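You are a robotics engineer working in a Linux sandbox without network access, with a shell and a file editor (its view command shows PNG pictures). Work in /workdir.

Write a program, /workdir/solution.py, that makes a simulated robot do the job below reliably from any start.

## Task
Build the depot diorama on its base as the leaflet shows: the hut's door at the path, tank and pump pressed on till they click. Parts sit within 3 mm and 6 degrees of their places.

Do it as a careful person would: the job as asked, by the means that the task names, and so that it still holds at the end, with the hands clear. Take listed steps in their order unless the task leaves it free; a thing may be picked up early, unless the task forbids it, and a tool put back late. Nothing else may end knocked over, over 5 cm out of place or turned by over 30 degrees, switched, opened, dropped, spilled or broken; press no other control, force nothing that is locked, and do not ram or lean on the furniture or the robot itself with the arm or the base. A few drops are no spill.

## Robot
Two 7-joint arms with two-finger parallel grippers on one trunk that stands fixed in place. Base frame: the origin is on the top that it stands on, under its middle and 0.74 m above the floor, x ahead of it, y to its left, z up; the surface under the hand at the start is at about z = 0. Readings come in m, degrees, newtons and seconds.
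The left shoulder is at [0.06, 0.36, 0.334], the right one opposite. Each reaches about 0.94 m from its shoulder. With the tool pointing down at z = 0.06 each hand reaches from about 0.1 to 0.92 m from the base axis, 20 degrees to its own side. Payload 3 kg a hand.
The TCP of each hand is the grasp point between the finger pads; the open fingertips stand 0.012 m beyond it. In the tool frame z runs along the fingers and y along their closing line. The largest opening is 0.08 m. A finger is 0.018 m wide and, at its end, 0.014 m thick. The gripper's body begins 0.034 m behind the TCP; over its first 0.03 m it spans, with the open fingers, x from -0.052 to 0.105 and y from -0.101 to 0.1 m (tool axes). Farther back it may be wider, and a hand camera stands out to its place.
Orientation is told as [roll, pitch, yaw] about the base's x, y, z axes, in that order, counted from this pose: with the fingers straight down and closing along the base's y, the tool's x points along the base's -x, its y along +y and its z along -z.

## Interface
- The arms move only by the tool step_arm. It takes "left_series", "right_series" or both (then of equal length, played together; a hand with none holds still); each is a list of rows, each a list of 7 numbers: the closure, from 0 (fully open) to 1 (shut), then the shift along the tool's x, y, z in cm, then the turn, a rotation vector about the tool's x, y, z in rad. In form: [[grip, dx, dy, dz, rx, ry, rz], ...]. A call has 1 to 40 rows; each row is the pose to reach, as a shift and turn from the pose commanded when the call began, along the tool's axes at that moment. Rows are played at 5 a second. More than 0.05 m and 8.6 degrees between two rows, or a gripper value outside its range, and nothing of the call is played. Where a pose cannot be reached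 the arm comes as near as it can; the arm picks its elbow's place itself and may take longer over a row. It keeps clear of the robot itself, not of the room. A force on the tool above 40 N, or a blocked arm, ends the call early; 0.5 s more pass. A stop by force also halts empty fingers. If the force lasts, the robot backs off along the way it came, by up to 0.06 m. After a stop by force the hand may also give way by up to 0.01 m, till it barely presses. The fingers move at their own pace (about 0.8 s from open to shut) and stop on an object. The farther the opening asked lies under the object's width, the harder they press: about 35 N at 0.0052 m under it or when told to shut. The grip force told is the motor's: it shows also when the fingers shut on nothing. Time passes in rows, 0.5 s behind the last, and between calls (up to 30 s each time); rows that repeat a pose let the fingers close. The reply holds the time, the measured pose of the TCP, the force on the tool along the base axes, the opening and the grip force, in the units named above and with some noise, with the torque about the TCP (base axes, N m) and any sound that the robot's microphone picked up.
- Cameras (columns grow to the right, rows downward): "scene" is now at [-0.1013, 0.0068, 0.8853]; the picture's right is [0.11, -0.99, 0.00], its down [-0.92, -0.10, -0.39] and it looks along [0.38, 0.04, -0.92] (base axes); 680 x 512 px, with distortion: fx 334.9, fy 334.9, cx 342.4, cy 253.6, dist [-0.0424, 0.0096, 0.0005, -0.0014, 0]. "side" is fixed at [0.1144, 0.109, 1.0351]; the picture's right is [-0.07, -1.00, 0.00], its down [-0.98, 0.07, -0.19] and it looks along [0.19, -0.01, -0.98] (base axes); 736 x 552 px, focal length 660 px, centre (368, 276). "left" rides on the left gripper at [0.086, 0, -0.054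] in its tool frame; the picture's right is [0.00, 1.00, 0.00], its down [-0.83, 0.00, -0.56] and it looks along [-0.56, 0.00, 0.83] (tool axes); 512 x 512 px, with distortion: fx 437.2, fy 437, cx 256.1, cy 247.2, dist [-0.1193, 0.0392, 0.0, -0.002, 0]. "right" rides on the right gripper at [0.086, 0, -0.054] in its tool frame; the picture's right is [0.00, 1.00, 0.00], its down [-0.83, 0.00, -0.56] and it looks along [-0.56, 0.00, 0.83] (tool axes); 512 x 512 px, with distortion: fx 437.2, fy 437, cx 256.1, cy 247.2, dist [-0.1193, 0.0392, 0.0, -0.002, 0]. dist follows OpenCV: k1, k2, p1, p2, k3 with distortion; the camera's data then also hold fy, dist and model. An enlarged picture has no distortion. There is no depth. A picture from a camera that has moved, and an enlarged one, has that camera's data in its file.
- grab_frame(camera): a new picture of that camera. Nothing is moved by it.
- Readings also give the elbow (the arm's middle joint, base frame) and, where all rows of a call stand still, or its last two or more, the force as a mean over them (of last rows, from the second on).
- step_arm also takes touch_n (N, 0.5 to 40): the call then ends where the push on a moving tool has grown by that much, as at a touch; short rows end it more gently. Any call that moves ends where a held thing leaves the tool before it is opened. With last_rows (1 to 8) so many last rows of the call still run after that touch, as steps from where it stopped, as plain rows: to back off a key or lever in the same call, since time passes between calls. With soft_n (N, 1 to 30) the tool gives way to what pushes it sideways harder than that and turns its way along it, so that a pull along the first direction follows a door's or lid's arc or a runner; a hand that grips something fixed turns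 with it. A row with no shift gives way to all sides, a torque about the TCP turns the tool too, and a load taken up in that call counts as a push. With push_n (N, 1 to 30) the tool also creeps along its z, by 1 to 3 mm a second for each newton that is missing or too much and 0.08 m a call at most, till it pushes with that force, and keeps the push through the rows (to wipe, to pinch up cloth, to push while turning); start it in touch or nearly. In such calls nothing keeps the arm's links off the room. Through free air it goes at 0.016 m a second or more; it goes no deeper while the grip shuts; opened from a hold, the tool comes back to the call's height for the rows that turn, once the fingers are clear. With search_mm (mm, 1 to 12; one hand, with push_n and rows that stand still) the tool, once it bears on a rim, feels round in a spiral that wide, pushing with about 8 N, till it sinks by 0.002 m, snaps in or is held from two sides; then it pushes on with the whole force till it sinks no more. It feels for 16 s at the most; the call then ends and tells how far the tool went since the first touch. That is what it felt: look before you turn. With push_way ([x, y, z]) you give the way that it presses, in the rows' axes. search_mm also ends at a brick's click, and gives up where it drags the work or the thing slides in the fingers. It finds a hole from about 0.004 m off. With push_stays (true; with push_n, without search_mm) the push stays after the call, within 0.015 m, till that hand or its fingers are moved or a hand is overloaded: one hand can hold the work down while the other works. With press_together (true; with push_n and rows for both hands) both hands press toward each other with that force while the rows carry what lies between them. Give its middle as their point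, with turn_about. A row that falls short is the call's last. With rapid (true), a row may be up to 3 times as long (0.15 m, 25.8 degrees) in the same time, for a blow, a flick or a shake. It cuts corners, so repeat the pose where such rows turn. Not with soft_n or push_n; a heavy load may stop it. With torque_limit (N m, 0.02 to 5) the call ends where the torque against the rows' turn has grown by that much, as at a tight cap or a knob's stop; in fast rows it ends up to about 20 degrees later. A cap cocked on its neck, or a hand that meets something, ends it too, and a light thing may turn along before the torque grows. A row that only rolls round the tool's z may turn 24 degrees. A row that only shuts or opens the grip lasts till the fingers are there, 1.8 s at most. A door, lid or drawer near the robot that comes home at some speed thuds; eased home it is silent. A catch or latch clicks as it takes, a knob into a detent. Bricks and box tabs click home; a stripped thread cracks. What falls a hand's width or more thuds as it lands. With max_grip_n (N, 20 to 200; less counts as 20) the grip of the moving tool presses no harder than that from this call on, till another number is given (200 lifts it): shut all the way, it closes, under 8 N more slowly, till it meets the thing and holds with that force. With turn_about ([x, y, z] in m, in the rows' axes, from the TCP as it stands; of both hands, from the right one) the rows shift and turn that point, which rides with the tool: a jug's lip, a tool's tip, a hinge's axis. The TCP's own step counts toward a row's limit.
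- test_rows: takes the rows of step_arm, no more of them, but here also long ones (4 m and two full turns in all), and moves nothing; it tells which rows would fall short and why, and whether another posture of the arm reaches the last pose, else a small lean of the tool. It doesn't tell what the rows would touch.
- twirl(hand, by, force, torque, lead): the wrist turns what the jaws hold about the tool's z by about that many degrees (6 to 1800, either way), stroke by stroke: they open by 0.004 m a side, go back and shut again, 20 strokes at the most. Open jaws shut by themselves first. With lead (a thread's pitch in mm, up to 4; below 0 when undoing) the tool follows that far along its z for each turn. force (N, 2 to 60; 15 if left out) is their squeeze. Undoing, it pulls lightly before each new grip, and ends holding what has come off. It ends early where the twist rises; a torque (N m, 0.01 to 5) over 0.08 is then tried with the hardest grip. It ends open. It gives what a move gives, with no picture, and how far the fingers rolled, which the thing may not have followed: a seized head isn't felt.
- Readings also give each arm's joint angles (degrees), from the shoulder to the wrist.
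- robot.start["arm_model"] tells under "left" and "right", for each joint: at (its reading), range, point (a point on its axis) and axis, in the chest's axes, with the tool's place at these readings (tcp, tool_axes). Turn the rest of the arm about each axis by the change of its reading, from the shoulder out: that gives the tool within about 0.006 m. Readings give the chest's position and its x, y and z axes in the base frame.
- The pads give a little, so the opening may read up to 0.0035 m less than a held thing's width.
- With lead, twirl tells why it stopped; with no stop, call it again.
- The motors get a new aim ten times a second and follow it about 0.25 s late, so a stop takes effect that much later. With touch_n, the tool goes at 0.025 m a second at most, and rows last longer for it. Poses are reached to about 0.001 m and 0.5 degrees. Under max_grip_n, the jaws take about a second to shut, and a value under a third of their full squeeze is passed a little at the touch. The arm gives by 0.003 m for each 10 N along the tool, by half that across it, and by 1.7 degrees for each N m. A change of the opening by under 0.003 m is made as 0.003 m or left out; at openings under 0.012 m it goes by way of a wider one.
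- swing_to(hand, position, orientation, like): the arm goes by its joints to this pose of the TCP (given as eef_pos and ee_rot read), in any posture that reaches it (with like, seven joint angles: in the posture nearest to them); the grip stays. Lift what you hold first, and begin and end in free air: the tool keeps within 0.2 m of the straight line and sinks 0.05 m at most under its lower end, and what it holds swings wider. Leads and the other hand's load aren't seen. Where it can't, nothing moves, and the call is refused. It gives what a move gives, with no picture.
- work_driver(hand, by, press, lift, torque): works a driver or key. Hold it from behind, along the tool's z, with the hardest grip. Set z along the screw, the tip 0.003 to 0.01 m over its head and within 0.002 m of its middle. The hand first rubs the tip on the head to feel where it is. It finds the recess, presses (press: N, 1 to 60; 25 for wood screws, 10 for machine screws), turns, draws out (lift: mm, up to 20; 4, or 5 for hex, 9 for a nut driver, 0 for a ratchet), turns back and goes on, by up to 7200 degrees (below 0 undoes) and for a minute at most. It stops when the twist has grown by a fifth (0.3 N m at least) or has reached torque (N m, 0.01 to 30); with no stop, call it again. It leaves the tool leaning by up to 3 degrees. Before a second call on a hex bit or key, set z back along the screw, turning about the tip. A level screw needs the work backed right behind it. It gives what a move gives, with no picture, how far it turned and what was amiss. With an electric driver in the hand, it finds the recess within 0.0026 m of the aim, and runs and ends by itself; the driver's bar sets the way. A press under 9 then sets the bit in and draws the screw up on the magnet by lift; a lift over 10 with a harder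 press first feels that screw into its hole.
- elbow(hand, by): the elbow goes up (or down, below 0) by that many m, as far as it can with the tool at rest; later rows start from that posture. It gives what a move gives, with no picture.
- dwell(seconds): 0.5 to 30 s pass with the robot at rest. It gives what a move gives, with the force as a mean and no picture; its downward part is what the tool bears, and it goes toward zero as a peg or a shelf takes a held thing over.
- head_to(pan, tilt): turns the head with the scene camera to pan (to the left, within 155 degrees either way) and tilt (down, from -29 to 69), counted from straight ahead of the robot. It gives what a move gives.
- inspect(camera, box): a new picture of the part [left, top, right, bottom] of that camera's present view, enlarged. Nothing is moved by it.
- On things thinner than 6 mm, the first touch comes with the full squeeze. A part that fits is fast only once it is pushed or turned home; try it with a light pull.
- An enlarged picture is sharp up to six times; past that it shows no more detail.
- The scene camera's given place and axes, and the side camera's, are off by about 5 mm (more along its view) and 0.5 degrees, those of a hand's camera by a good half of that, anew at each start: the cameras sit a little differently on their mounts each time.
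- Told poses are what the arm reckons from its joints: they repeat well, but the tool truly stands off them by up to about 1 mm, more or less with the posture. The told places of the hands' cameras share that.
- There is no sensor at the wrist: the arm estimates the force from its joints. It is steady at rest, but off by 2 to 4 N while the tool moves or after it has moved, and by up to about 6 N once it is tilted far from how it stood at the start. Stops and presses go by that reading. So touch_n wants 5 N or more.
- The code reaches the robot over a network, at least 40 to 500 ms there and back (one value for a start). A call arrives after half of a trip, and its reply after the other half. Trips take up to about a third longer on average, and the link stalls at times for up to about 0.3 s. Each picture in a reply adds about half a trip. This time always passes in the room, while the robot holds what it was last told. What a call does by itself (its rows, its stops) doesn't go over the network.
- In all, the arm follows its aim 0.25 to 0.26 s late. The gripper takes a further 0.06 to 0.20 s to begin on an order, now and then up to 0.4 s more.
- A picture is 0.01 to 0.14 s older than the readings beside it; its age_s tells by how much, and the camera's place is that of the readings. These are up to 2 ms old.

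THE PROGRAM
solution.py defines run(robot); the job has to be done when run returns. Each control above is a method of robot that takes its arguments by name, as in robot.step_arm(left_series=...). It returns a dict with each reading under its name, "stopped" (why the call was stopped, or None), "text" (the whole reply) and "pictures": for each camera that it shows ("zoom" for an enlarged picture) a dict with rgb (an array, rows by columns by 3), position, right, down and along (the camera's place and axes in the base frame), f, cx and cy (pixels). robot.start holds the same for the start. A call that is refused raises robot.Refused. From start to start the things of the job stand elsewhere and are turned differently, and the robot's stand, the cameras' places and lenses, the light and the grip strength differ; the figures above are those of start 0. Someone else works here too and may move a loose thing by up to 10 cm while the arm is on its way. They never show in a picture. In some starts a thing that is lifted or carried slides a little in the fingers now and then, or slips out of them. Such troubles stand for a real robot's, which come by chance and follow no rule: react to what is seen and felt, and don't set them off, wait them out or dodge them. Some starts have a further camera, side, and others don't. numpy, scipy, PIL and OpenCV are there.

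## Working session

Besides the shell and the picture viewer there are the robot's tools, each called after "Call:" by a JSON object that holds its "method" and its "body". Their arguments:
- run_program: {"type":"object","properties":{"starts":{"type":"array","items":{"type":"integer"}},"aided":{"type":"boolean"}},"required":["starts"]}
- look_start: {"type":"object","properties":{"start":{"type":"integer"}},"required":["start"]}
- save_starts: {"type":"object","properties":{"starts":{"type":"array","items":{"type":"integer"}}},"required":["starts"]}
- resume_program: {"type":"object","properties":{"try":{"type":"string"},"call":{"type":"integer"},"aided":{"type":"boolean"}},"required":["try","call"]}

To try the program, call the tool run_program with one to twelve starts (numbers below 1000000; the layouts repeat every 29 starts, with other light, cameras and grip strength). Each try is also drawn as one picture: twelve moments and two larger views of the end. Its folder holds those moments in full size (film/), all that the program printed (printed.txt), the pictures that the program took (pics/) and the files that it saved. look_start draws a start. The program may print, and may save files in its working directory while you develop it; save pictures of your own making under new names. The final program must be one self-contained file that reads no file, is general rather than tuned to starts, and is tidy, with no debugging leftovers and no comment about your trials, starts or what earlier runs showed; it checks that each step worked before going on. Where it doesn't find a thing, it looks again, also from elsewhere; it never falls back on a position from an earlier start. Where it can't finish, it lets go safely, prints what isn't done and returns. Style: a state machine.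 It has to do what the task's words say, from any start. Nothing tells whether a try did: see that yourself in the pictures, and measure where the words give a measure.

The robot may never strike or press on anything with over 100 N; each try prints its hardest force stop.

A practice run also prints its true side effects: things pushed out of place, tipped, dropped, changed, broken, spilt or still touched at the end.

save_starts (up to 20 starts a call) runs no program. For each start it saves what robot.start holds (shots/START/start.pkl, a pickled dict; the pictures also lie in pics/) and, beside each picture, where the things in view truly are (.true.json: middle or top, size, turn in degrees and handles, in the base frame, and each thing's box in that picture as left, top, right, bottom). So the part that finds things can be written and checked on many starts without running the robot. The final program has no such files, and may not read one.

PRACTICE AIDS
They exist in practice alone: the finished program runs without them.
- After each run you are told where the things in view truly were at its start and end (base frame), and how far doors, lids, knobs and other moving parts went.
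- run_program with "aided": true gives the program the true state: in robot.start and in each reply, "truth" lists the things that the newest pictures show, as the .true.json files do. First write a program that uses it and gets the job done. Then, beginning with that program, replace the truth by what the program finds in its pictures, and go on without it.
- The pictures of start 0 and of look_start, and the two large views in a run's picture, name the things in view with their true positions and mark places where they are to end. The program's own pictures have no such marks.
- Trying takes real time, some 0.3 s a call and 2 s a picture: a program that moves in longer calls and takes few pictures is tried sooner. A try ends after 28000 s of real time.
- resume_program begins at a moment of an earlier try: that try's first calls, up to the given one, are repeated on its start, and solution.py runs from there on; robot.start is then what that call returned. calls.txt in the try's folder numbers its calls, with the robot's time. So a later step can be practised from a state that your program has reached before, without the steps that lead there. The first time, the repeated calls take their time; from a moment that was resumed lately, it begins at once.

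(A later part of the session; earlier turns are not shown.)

```bash
cd /workdir; ls; ls dev src runs | head -150; cat dev/tmp1.py
```

```text
bak
dev
pics
runs
shots
solution.py
src
start0
dev:
W0.pkl
__pycache__
ba.pkl
ba.py
build.py
debug.py
det.pkl
dropper.py
drops.py
edit.py
f.sh
fits.py
greens.py
lg.py
lint.py
meas.py
meas2.py
mont.py
mosaic.npy
mosaic.py
old.py
ortho.py
pm.py
resume.py
sh.sh
side.py
sol.py
survey.py
t_alb.py
t_blem.py
t_close.py
t_col.py
t_det.py
t_drag.py
t_fing.py
t_fit.py
t_flip.py
t_free.py
t_hold.py
t_hold2.py
t_insp.py
t_kin.py
t_lean.py
t_lying.py
t_mirage.py
t_one.py
t_overlap.py
t_probe.py
t_q.py
t_seat.py
t_slide.py
t_study.py
t_survey.py
t_wit.py
things.py
tmp.py
tmp0.py
tmp1.py
top.py
truth0.pkl
viz.py
why.py
why2.py
why3.py
worlds.py
x_fine.py
x_margin.py
x_show.py
x_survey.py
xlib.py

runs:
002_start1
004_start0
005_start0
006_start0
007_start0
008_start0
009_start0
010_start1
010_start11
010_start12
010_start18
010_start20
010_start21
010_start24
010_start25
010_start27
010_start5
010_start6
010_start9
011_start3
012_start3
013_start3
014_start3
015_start3
016_start3
017_start0
017_start1
018_start11
018_start12
018_start13
018_start14
018_start5
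018_start7
019_start11
019_start12
019_start13
019_start14
020_start11
020_start12
020_start13
020_start2
020_start4
020_start6
021_start10
021_start15
021_start8
021_start9
022_start15
023_start10
024_start16
024_start17
024_start18
024_start19
024_start20
024_start21
025_start22
025_start23
025_start24
025_start25
025_start26
025_start27
025_start28
026_start18
026_start24
026_start27
026_start33
026_start37
026_start38
026_start40
027_start29
027_start30
027_start31
027_start32
027_start34
027_start35
027_start36
027_start39
from why3 import *
import re,inspect
src=open('/tmp/sol_old.py').read();old=re.search(r'def colour_gain.*?\n\n\n',src,re.S)[0].replace('def colour_gain','def old_gain');exec(old)
for r,n in (('030_start62',2),('027_start39',2),('031_start74',65),('031_start74',68),('031_start74',71),('031_start74',96)):
    b=load_state(r,n);print([t.kind for t in b.room.parts if t.found and b.room.illusory(t,t.pose)],end=' ')
print();N=0;D=[]
for d in sorted(glob.glob('/workdir/runs/028_start*')+glob.glob('/workdir/runs/031*')):
    r=d.split('/')[-1];room=load_state(r,4).room;V=[]
    for f in undump(d+'/state/001_fits.pkl'):
        v=f['views'][0]
        if v.screens and not any(v is u for u in V): V.append(v)
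    V=V[:7]
    for v in V:
        a,c=old_gain(v,room.bodies()),colour_gain(v,room.bodies());N+=1
        if a is not None and c is not None: D.append(np.abs(np.log(a/c)).max())
        if (a is None)!=(c is None) or (a is not None and D[-1]>.1): print(r,v.camera.name,a,c,load_state(r,100).rig.cameras[v.camera.name].gain)
    before=room.heaps;room.note_clutter(V);print(f'({len(before)}>{len(room.heaps)})',end='')
    if r.endswith('77') or r.endswith('50'):
        after=room.heaps;ims=globals().setdefault('ims',[])
        for H in (before,after): room.heaps=H;ims.append(top(room,np.array([.33,-.15,0]),.7))
print(N,np.percentile(D,[50,90,99]));cv2.imwrite('/tmp/o.png',np.hstack(ims))
```

```bash
cd /workdir/dev; sed -i 's/^import re,inspect/import re,inspect,glob/' tmp1.py; ls /tmp/sol_old.py; cat why3.py; cat fits.py; cat top.py; rm -f /tmp/o.png; time python3 tmp1.py
```

```text
/tmp/sol_old.py
"""python3 dev/why3.py START:n ... : why a logged PLAN state has no grip"""
from why import *
from fits import load_state
def atseat(pl):
    g=pl.seats()
    for point,line,width,c,_ in HOLDS[pl.part.kind]:
        if c is NEVER: continue
        along=X if line is Z else -Z;sq=frame(np.c_[np.cross(line,along),line,along]);out=''
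        for tilt,flip,k in itertools.product(np.arange(-75,76,7.5),(0,180) if point[0] else (0,),(-1,-2)):
            grip=Grip(pl.part.solid,shift(*np.multiply(point,MM))@turn(line,tilt)@sq@turn(Z,flip)@shift(z=-3*MM));T=g.poses[k]@grip.pose
            if not grip.possible or not pl.hand_room(T,grip,g.lift): continue
            out+=f' {tilt:.0f}/{flip//180}{-k}:'
            for h,sp in pl.spaces.items():
                q=sp.arm.solve(T);out+=h[0]+('-' if not len(q) else 'OK' if pl.stop(h,T,grip,g.lift) else f'{sp.gaps(q)[0].max()*1000:.0f}')
        print(' ',point,width,out[:300])
if __name__=='__main__':
    ims=[]
    for a in sys.argv[1:]:
        b=load_state(*a.split(':'));pl=b.planner();part=b.part;print(a,part.kind,show(part.pose),'base',show(b.room.base.pose))
        for g in (pl.seats(),pl.offers('left' if part.centre[1]>.1 else 'right'),pl.rests()): why(pl,part.pose,g)
        if FOLDS[part.kind]: atseat(pl)
        ims+=[top(b.room,part.centre,.25),top(b.room,pl.seats().poses[0,:3,3],.3)]
    cv2.imwrite('/tmp/o.png',np.hstack(ims))
"""python3 dev/fits.py RUN n:k[:view] ... -> /tmp/o.png overlays of logged fits"""
from viz import *
import glob
def rundir(r): return glob.glob(f'/workdir/runs/*{r}')[-1] if 'start' in r else sorted(glob.glob(f'/workdir/runs/*_start{r}'))[-1]
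def load_fit(r,n,k):
    f=undump(f'{rundir(r)}/state/{int(n):03d}_fits.pkl')[int(k)]
    for v,e in zip(f['views'],f['eyes']): v.camera.correction=inverse(v.told)@e
    return f
def load_state(r,n): return undump(f'{rundir(r)}/state/{int(n):03d}.pkl')[1]
if __name__=='__main__':
    ims=[];r=sys.argv[1]
    for a in sys.argv[2:]:
        if ':' not in a: r=a;continue
        n,k,*v=a.split(':');f=load_fit(r,n,k);ims.append(draw(f['views'][int(v[0]) if v else 0],f['solid'],f['pose'],f['around'],slack=f['k'].get('slack',0)))
    mont(ims,'/tmp/o.png',min(len(ims),3 if len(ims)!=4 else 4),380 if len(ims)==4 else 500)
"""python3 top.py START:n ... : top view of the obstacles round the part -> /tmp/o.png"""
from fits import *
def top(b,m=None,size=400,span=.5):
    p=b.planner();c=b.part.centre;im=np.full((size,size,3),255,np.uint8)
    px=lambda P:np.c_[size/2-(P[:,1]-c[1])*size/span,size/2-(P[:,0]-c[0])*size/span].astype(int)
    for t in b.room.floors:
        h=t.solid.high;cv2.polylines(im,[px(apply(t.pose,[[h[0],h[1],0],[h[0],-h[1],0],[-h[0],-h[1],0],[-h[0],h[1],0]]))],True,(0,150,0))
    P=p.obstacles.near(c,.5);P=P[np.argsort(P[:,2])]
    for q,z in zip(px(P),P[:,2]): cv2.circle(im,tuple(map(int,q)),1,(int(min(z/.15,1)*255),0,int(255-min(z/.15,1)*255)),-1)
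    for q in px(apply(b.part.pose,b.part.solid.skin)): cv2.circle(im,tuple(map(int,q)),1,(230,170,0),-1)
    if m:
        a,e=px(np.array([apply(s.tool,TIP_LENGTH*Z) for s in (m.take,m.leave)]));cv2.arrowedLine(im,tuple(map(int,a)),tuple(map(int,e)),(0,0,0),2)
    return im
if __name__=='__main__':
    ims=[]
    for a in sys.argv[1:]:
        s,n=a.split(':');b=load_state(s,n);ims.append(top(b,b.planner().dragging()))
    mont(ims,'/tmp/o.png',min(len(ims),3),400)
['roof'] ['roof'] ['pipe'] [] [] [] 
(15175>15067)(15693>15494)(12808>8810)(17616>17534)(17435>17142)(16422>16200)(18885>18784)(15952>15510)(17465>17621)(12239>7989)(11814>7401)(11128>7103)(13515>9130)(7275>6063)(11715>7452)(15925>15598)(16109>15979)(15736>15636)(14890>14777)(12847>10246)031_start77 left [0.95 1.05 1.33] [1.16 1.14 1.13] [1.37 1.33 1.32]
(20155>13534)(16948>16861)(16405>16358)(19108>18780)164 [0.   0.02 0.06]
real	0m15.702s
user	0m23.343s
sys	0m0.581s
```

```bash
cd /workdir; wc -l src/*.py; cat src/g_room.py
```

```text
    93 src/a_head.py
   351 src/b_shapes.py
   238 src/c_vision.py
   175 src/d_arm.py
   132 src/e_rig.py
   246 src/f_search.py
   356 src/g_room.py
   208 src/h_space.py
   434 src/i_plan.py
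    78 src/j_steps.py
   290 src/k_crew.py
   464 src/l_build.py
  3065 total
# --------------------------------------------------------- what stands where

PARTS = ('window wall', 'end wall', 'end wall', 'door wall', 'roof', 'tank', 'tree', 'trestle', 'pump', 'pipe',
         'pole', 'fence', 'fence')
FLAT = WALLS + ('fence',)
SLACK = {**dict.fromkeys(SOLIDS, 0.3 * MM), **dict.fromkeys(WALLS + ('base',), 0.0), 'tree': MM, 'leaflet': MM}
# Poses that a fit doesn't find by itself: a lean in a holder, and a shift by which edges fall on one another.
LEANS = [turn(X, angle) for angle in (-6, 6)]
VARIANTS = {**dict.fromkeys(WALLS + ('pole',), LEANS), 'fence': LEANS + [shift(x=x * MM) for x in (-7, -3.5, 3.5, 7)]}
KIT_RADIUS = 0.62  # how far from the base the kit is looked for
ROLL_RADIUS = 0.45  # how far a fallen part may roll
TABLE_MIDDLE = np.array([0.35, 0.2, 0])  # where a search begins while nothing has been seen
BLIND_REACH = 0.66  # how far ahead the arms go while the wall hasn't been seen
SIDE_REACH = 1.2  # how far they go to either side of the leaflet, short of the side walls
SHARP = 3.5 * MM  # the most blur with which a hand sets out for a thing


class Thing:
    """A thing of the job where it was last seen; blur (m) is how far off that may be.

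    It is known while it stays where it has been seen from near by; its haunt is the last such pose.
    """

    def __init__(self, kind):
        self.kind, self.solid = kind, SOLIDS[kind]
        self.host, self.local, self.blur = None, None, 1.0
        self.seen = self.known = self.held = self.built = False
        self.mirages, self.haunt = [], None

    @property
    def pose(self):
        return self.local if self.host is None else self.host.pose @ self.local

    @property
    def centre(self):
        return apply(self.pose, self.solid.centre)

    @property
    def found(self):
        return self.seen and (self.host is None or self.host.found)

    def refuted_at(self, place):
        return any(np.linalg.norm(place - mirage) < 0.03 for mirage in self.mirages)

    def rides(self, thing):
        return self.host is not None and (self.host is thing or self.host.rides(thing))

    def put(self, pose, blur, host=None):
        self.local = pose if host is None else inverse(host.pose) @ pose
        self.host, self.blur, self.seen = host, blur, True
        if blur <= SHARP:
            self.known, self.haunt = True, pose

    def covers(self, points):
        """Which points lie over this fixture."""
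        return np.all(np.abs(apply(inverse(self.pose), points)[..., :2]) < self.solid.high[:2], -1)


def view_error(view, point):
    """How far a view may misplace what it shows at a point."""
    return 0.5 * MM + np.linalg.norm(point - view.eye) * (0.007 if view.camera.name in HANDS else 0.014)


def flat_on_table(pose):
    return shift(z=-pose[2, 3]) @ about(pose[:3, 3], swing_onto(pose[:3, 2], Z)) @ pose


def shown_share(solid, pose, eye, around, view=None):
    """How much of a body is in sight from an eye, and within a view's frame."""
    points = apply(pose, solid.sparse)
    free = trace(around, eye, unit(points - eye))[1] > np.linalg.norm(points - eye, axis=1) - 4 * MM
    return (free if view is None else free & view.shows(points)).mean()


def broadside(solid, pose, eye):
    """How large a body looks from an eye, as a share of how large it can look."""
    areas = np.linalg.inv(np.cov(solid.skin[::10].T))
    sight = unit(apply(inverse(pose), eye) - solid.centre)
    return np.sqrt(sight @ areas @ sight / np.linalg.eigvalsh(areas)[-1])


def upended(solid):
    """The turn of a body end for end, in its own frame."""
    return about(solid.centre, turn(Y, 180))


def wrong_end(pose, view):
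    """Whether a view shows the other end of the tank than a pose would: only its bottom has a dark bore."""
    sight = unit(apply(inverse(pose), view.eye))[2]
    rings = np.array([lathe([(radius, 35 * (sight > 0))], sides=16) for radius in (1, 4, 7, 14)]) * MM
    light = view.sample(view.project(apply(pose, rings))).mean(-1)
    plain = light[:-1].min() > 0.6 * light[-1].min()
    return abs(sight) > 0.5 and view.shows(apply(pose, rings)).all() and plain != (sight > 0)


class Room:
    """The things of the job, kept up to date by each new view."""

    def __init__(self, arms):
        self.stands = np.vstack([STAND + arm.shoulder * [1, 1, 0] for arm in arms.values()])
        self.things = [Thing(kind) for kind in FIXTURES + PARTS]
        self.heaps = np.zeros((0, 3))

    @property
    def base(self):
        return self.things[0]

    @property
    def floors(self):
        return self.things[:3]

    @property
    def parts(self):
        return self.things[len(FIXTURES):]

    def loose(self, kind):
        """The part of a kind that is to be built in next: of two, the one that is harder to reach."""
        return min((t for t in self.parts if t.kind == kind and not t.built),
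                   key=lambda t: cdist([t.centre], self.stands).min() if t.found else np.inf)

    def imagined(self, base_pose, steps):
        """The room as it would be with the base in a pose and these steps done."""
        room = copy.deepcopy(self, {id(solid): solid for solid in SOLIDS.values()})
        room.base.put(base_pose, MM)
        for step in steps:
            part = room.loose(step.kind)
            part.put(room.named(step.support).pose @ step.seat, MM)
            part.built = True
        return room

    def named(self, kind):
        return next(t for t in self.things if t.kind == kind)

    def missing(self):
        return [t for t in self.things if not (t.seen or t.held or t.built)]

    def bodies(self, *but):
        """(solid, pose) of the table and of all things that have been found, but these."""
        return [(TABLE, np.eye(4))] + [(t.solid, t.pose) for t in self.things if t.found and t not in but]

    def wall(self):
        """A frame on the wall behind the kit, with y into it. The leaflet's back is at it, and the boards face it."""
        leaflet, boards = self.named('leaflet'), self.floors[1:]
        if leaflet.local is None:
            return shift(x=BLIND_REACH) @ turn(Z, -90)
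        ahead = sum(t.pose[:3, 1] * np.sign(t.pose[0, 1]) for t in (leaflet, *boards) if t.local is not None)
        return shift(*apply(leaflet.pose, leaflet.solid.high[1] * Y)) @ swing_onto(Y, ahead * [1, 1, 0])

    def level(self, points):
        """The height of the table, board or base under points."""
        return np.max([np.zeros(np.shape(points)[:-1])]
                      + [t.covers(points) * (GROUND if t is self.base else BOARD_TOP) * MM
                         for t in self.floors if t.seen], axis=0)

    def levelled(self, thing, pose, within=4):
        """A pose tipped by up to so many degrees till the thing stands or lies flat on one floor; or None."""
        ups = pose[:3, :3] @ UPS[thing.kind].T
        up = ups[:, ups[2].argmax()]
        pose = about(apply(pose, thing.solid.centre), swing_onto(up, Z)) @ pose
        points = apply(pose, thing.solid.outer)
        feet = self.level(points[points[:, 2] < points[:, 2].min() + MM])
        return pose if thing.kind in FIXTURES or (angle_between(up, Z) < within and not np.ptp(feet)) else None

    def settled(self, thing, pose, eye):
        """A pose slid along the line of sight till it rests on its floor, unless it is known to lie higher up."""
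        flat = self.levelled(thing, pose)
        pose = pose if flat is None else flat
        points, centre = apply(pose, thing.solid.outer), apply(pose, thing.solid.centre)
        rise = (self.level(points) * (thing.kind not in FIXTURES) - points[:, 2]).max()
        aloft = thing.known and thing.kind not in FIXTURES and rise < -6 * MM
        return pose if aloft else shift(*(centre - eye) * rise / min(centre[2] - eye[2], -0.03)) @ pose

    def measure(self, thing, view, start, blur, solid=None):
        """Fits a resting thing in a view, from a pose that may be off by blur."""
        def fitted(pose):
            height, tilt = (1.5, 4) if self.levelled(thing, pose) is None else (0.4, error / 20 if fixture else 1)
            prior = leeway(blur / MM, max(height, error / 3), tilt, np.degrees(blur / solid.radius) + 3 * (not fixture))
            resting = self.settled(thing, pose, view.eye)
            return fit_pose(solid, pose, [view], around, 1.5 * blur, prior, resting, slack=SLACK[thing.kind])

        solid, error, fixture = solid or thing.solid, view_error(view, start[:3, 3]) / MM, thing.kind in FIXTURES
        riders = [t for t in self.things if t.rides(thing) and t.seen and not t.held]
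        around = self.bodies(thing, *riders) + [(t.solid, start @ inverse(thing.pose) @ t.pose) for t in riders]
        variants = [np.eye(4), *VARIANTS.get(thing.kind, ())] + [upended(thing.solid)] * bool(abs(start[2, 2]) < 0.9)
        fits = [fitted(start @ variant) for variant in variants]
        best = max(fits, key=lambda fit: fit.quality)
        if thing.kind == 'tank' and wrong_end(best.pose, view):
            return Fit(start)
        return best if best.beats(fits[0], 0.4) else fits[0]

    def accept(self, thing, pose, view):
        """Takes a pose that was seen in a view for a thing's own."""
        blur, first = view_error(view, pose[:3, 3]), thing.local is None
        if blur > SHARP:
            pose = self.settled(thing, pose, view.eye)
        on_base = self.base.seen and thing.kind not in FIXTURES and self.base.covers(pose[:3, 3])
        thing.put(pose, blur, self.base if on_base else None)
        if first:
            self.stock(thing)

    def stock(self, board):
        """Takes parts that haven't been seen from near by to stand in their holders on a board."""
        for kind, x, y in HOLDERS.get(board.kind, ()):
            pose = board.pose @ shift(x * MM, y * MM, BOARD_TOP * MM)
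            twins = [t for t in self.parts if t.kind == kind and t.host is not board]
            if not any(t.known and gap(t.pose, pose)[0] < 0.015 for t in twins):
                for part in [t for t in twins if t.haunt is None][:1]:
                    part.put(pose, 4 * MM, board)

    def review(self, view):
        """Checks things against a view: corrects those that are there, and strikes those that are gone."""
        for thing in self.things:
            if not thing.found or thing.held or thing.built:
                continue
            if self.illusory(thing, thing.pose):
                thing.haunt, thing.known = None, False
                self.refute(thing)
                continue
            fixture, error = thing.kind in FIXTURES, view_error(view, thing.centre)
            tiny = thing.solid.radius < 22 * view.pixel_size(thing.centre)
            if not fixture and (tiny or view.camera.name not in HANDS):
                continue
            share = shown_share(thing.solid, thing.pose, view.eye, self.bodies(thing) + view.screens, view)
            if share < (0.2 if fixture else 0.4):
                continue
            fit = self.measure(thing, view, thing.pose, thing.blur + error + MM)
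            if fit.quality > 0.5:
                if thing is self.base and fit.quality > 0.6 and share > 0.35:
                    fit = self.calibrate(view, fit)
                if error < 2.5 * thing.blur:
                    self.accept(thing, fit.pose, view)
            elif share > 0.55 and not (thing.known and fit.quality > (0.2 if error > SHARP else 0.4)):
                if thing.blur > 2 * error and not thing.known:
                    self.refute(thing)
                thing.seen = thing.known = False

    def illusory(self, thing, pose):
        """Whether a part in a pose would be in the mast, or in or behind the leaflet: a shadow, or a printed figure."""
        leaflet, points = self.named('leaflet'), apply(pose, thing.solid.sparse)
        distances = MAST.distance(points)
        if leaflet.seen:
            local = np.minimum(apply(inverse(leaflet.pose), points), (np.inf, 0, np.inf))
            distances = np.minimum(distances, leaflet.solid.distance(local) + 4 * MM)
        return thing.kind not in FIXTURES and (distances < -MM).mean() > 0.2

    def refute(self, thing):
        """Takes back a sighting from afar, and what was inferred from it."""
        thing.mirages.append(thing.centre)
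        for doubtful in [t for t in self.things if t is thing or (t.rides(thing) and thing.haunt is None)]:
            doubtful.host, doubtful.local, doubtful.seen = None, doubtful.haunt, False

    def calibrate(self, view, fit):
        """Corrects a camera's mount by the base, which lies flat on the table."""
        before = view.pose
        view.camera.learn(view, self.base.solid, fit, flat_on_table(fit.pose), leeway(500, 0.6, 0.1, 90))
        fit.pose = view.pose @ inverse(before) @ fit.pose
        return fit

    def overlap(self, thing, points, depth):
        """The share of a thing's points that lie so deep in another thing."""
        return max((solid.distance(apply(inverse(pose), points)) < -depth).mean() for solid, pose in self.bodies(thing))

    def vacant(self, thing, pose):
        """Whether no other thing is known to be where a part would be in a pose."""
        centre, points = apply(pose, thing.solid.centre), apply(pose, thing.solid.sparse)
        taken = any(np.linalg.norm(t.centre - centre) < 0.012
                    or (t.solid.distance(apply(inverse(t.pose), points)) < 3 * MM).mean() > 0.7
                    for t in self.parts if t.found and t is not thing)
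        taken = taken or self.overlap(thing, points, 3 * MM) > 0.15 or self.illusory(thing, pose)
        return thing.kind in FIXTURES or not taken

    def beyond(self, thing, points):
        """How far points lie outside the region where a thing can be."""
        circles = [(self.base.centre, KIT_RADIUS) if self.base.local is not None else (TABLE_MIDDLE, 0.9)]
        circles += [(thing.haunt[:3, 3], ROLL_RADIUS)] if thing.haunt is not None else []
        return np.min([np.linalg.norm(points[..., :2] - centre[:2], axis=-1) - radius for centre, radius in circles], 0)

    def search(self, view, things):
        """Looks for missing things in a view, as they rest on a floor."""
        sketch = Sketch(view, self.bodies(), CELL) if things else None
        for thing in things:
            fixture, best = thing.kind in FIXTURES, Fit(None)
            solid = LOOKS[thing.kind] if thing.kind in HOLDERS and thing.local is None else None
            for pose in [] if thing.seen else sketch.candidates(thing.kind):
                centre = apply(pose, thing.solid.centre)
                refuted = view_error(view, centre) > SHARP and thing.refuted_at(centre)
                tiny = thing.solid.radius < 19 * view.pixel_size(centre)
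                if refuted or tiny or best.quality > 0.85 or self.beyond(thing, centre) > 0:
                    continue
                fit = self.measure(thing, view, pose, 4 * MM + 0.03 * thing.solid.radius, solid)
                if fit.quality > best.quality and self.vacant(thing, fit.pose):
                    screens = view.screens + ([] if fixture else self.bodies())
                    best = fit if shown_share(thing.solid, fit.pose, view.eye, screens, view) > 0.3 else best
            if best.quality > (0.56 if fixture or thing.kind == 'tank' else 0.64):
                self.accept(thing, best.pose, view)
                sketch.add([(t.solid, t.pose) for t in self.things if thing in (t, t.host)])

    def traces(self, part, view):
        """Places where a view shows a missing part's colours."""
        sketch = Sketch(view, self.bodies(), CELL)
        spots = sketch.likely_spots(part.kind, sketch.evidence(part.kind), 2, 0.35)
        return [view.on_level(pixel, level + 0.012) for pixel, level in spots]

    def puzzle_out(self, part, views, place):
        """Looks for a missing part near a place in views from several sides, however it may lean there."""
        def fitted(pose, reach, count):
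            prior, slack = leeway(5, 5, 12, 12), SLACK[part.kind] + 0.5 * MM
            return fit_pose(part.solid, pose, views, self.bodies(), reach, prior, count=count, slack=slack)

        clues, best = [Clue(Sketch(view, self.bodies(), CELL), part.kind, place) for view in views], Fit(None)
        for pose in free_candidates(part.solid, clues, place):
            fit = fitted(pose, 8 * MM, 120) if best.quality < 0.65 else Fit(None)
            if fit.quality > 0.7 * best.quality:
                best = max(best, fitted(fit.pose, 3 * MM, 300), key=lambda fit: fit.quality)
        if best.quality > 0.54 and best.points > 150 and self.vacant(part, best.pose):
            self.accept(part, best.pose, views[-1])

    def follow(self, support, views, reach):
        """Measures the base anew in views from near by, and a part on it that is to bear another."""
        base = self.base
        fit = fit_pose(base.solid, base.pose, views, self.bodies(base), reach, leeway(2, 0.6, 0.15, 0.5),
                       flat_on_table(base.pose), count=500)
        if fit.quality > 0.5:
            base.put(fit.pose, MM)
        elif fit.quality < 0.25 and fit.points > 60:
            base.seen = False
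        if support is not base and base.seen:
            fit = fit_pose(support.solid, support.pose, views, self.bodies(support), reach, leeway(1, 0.3, 0.1, 1),
                           slack=SLACK[support.kind])
            if fit.quality > 0.5:
                support.put(fit.pose, MM, base)

    def seated(self, part, step, views):
        """Fits a part that should stand in its seat, or in the way to it. The first view shows its support."""
        support = self.named(step.support)
        self.follow(support, views[:1], 3 * MM)
        seat = min(support.pose @ step.seat @ symmetries(part.kind, 15), key=lambda pose: gap(pose, part.pose)[1])
        fits = [fit_pose(part.solid, start, views, self.bodies(part), 3 * MM, leeway(0.6, free, 1, 1.5),
                         slack=SLACK[part.kind])
                for start, free in ((seat, 1), (shift(z=part.pose[2, 3] - seat[2, 3]) @ seat, 4))]
        fit = fits[int(fits[1].quality > fits[0].quality + 0.03)]
        if fit.quality > 0.45:
            part.put(fit.pose, MM, support)
        return fit

    def lose(self, part, pose):
        """Notes that a part has fallen from a pose."""
        centre = apply(pose, part.solid.centre)
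        part.put(set_on(part.solid, frame(pose[:3, :3]), centre, self.level(centre)), SHARP)
        part.held = part.seen = part.known = False

    def note_clutter(self, views):
        """Notes the heaps of unknown things that views show, save where one of them shows the bare table."""
        sketches = [Sketch(view, self.bodies(), 6 * MM) for view in views]
        heaps = np.vstack([sketch.heaps() for sketch in sketches])
        self.heaps = heaps[~np.any([sketch.bare(heaps * [1, 1, 0]) for sketch in sketches], axis=0)]
```

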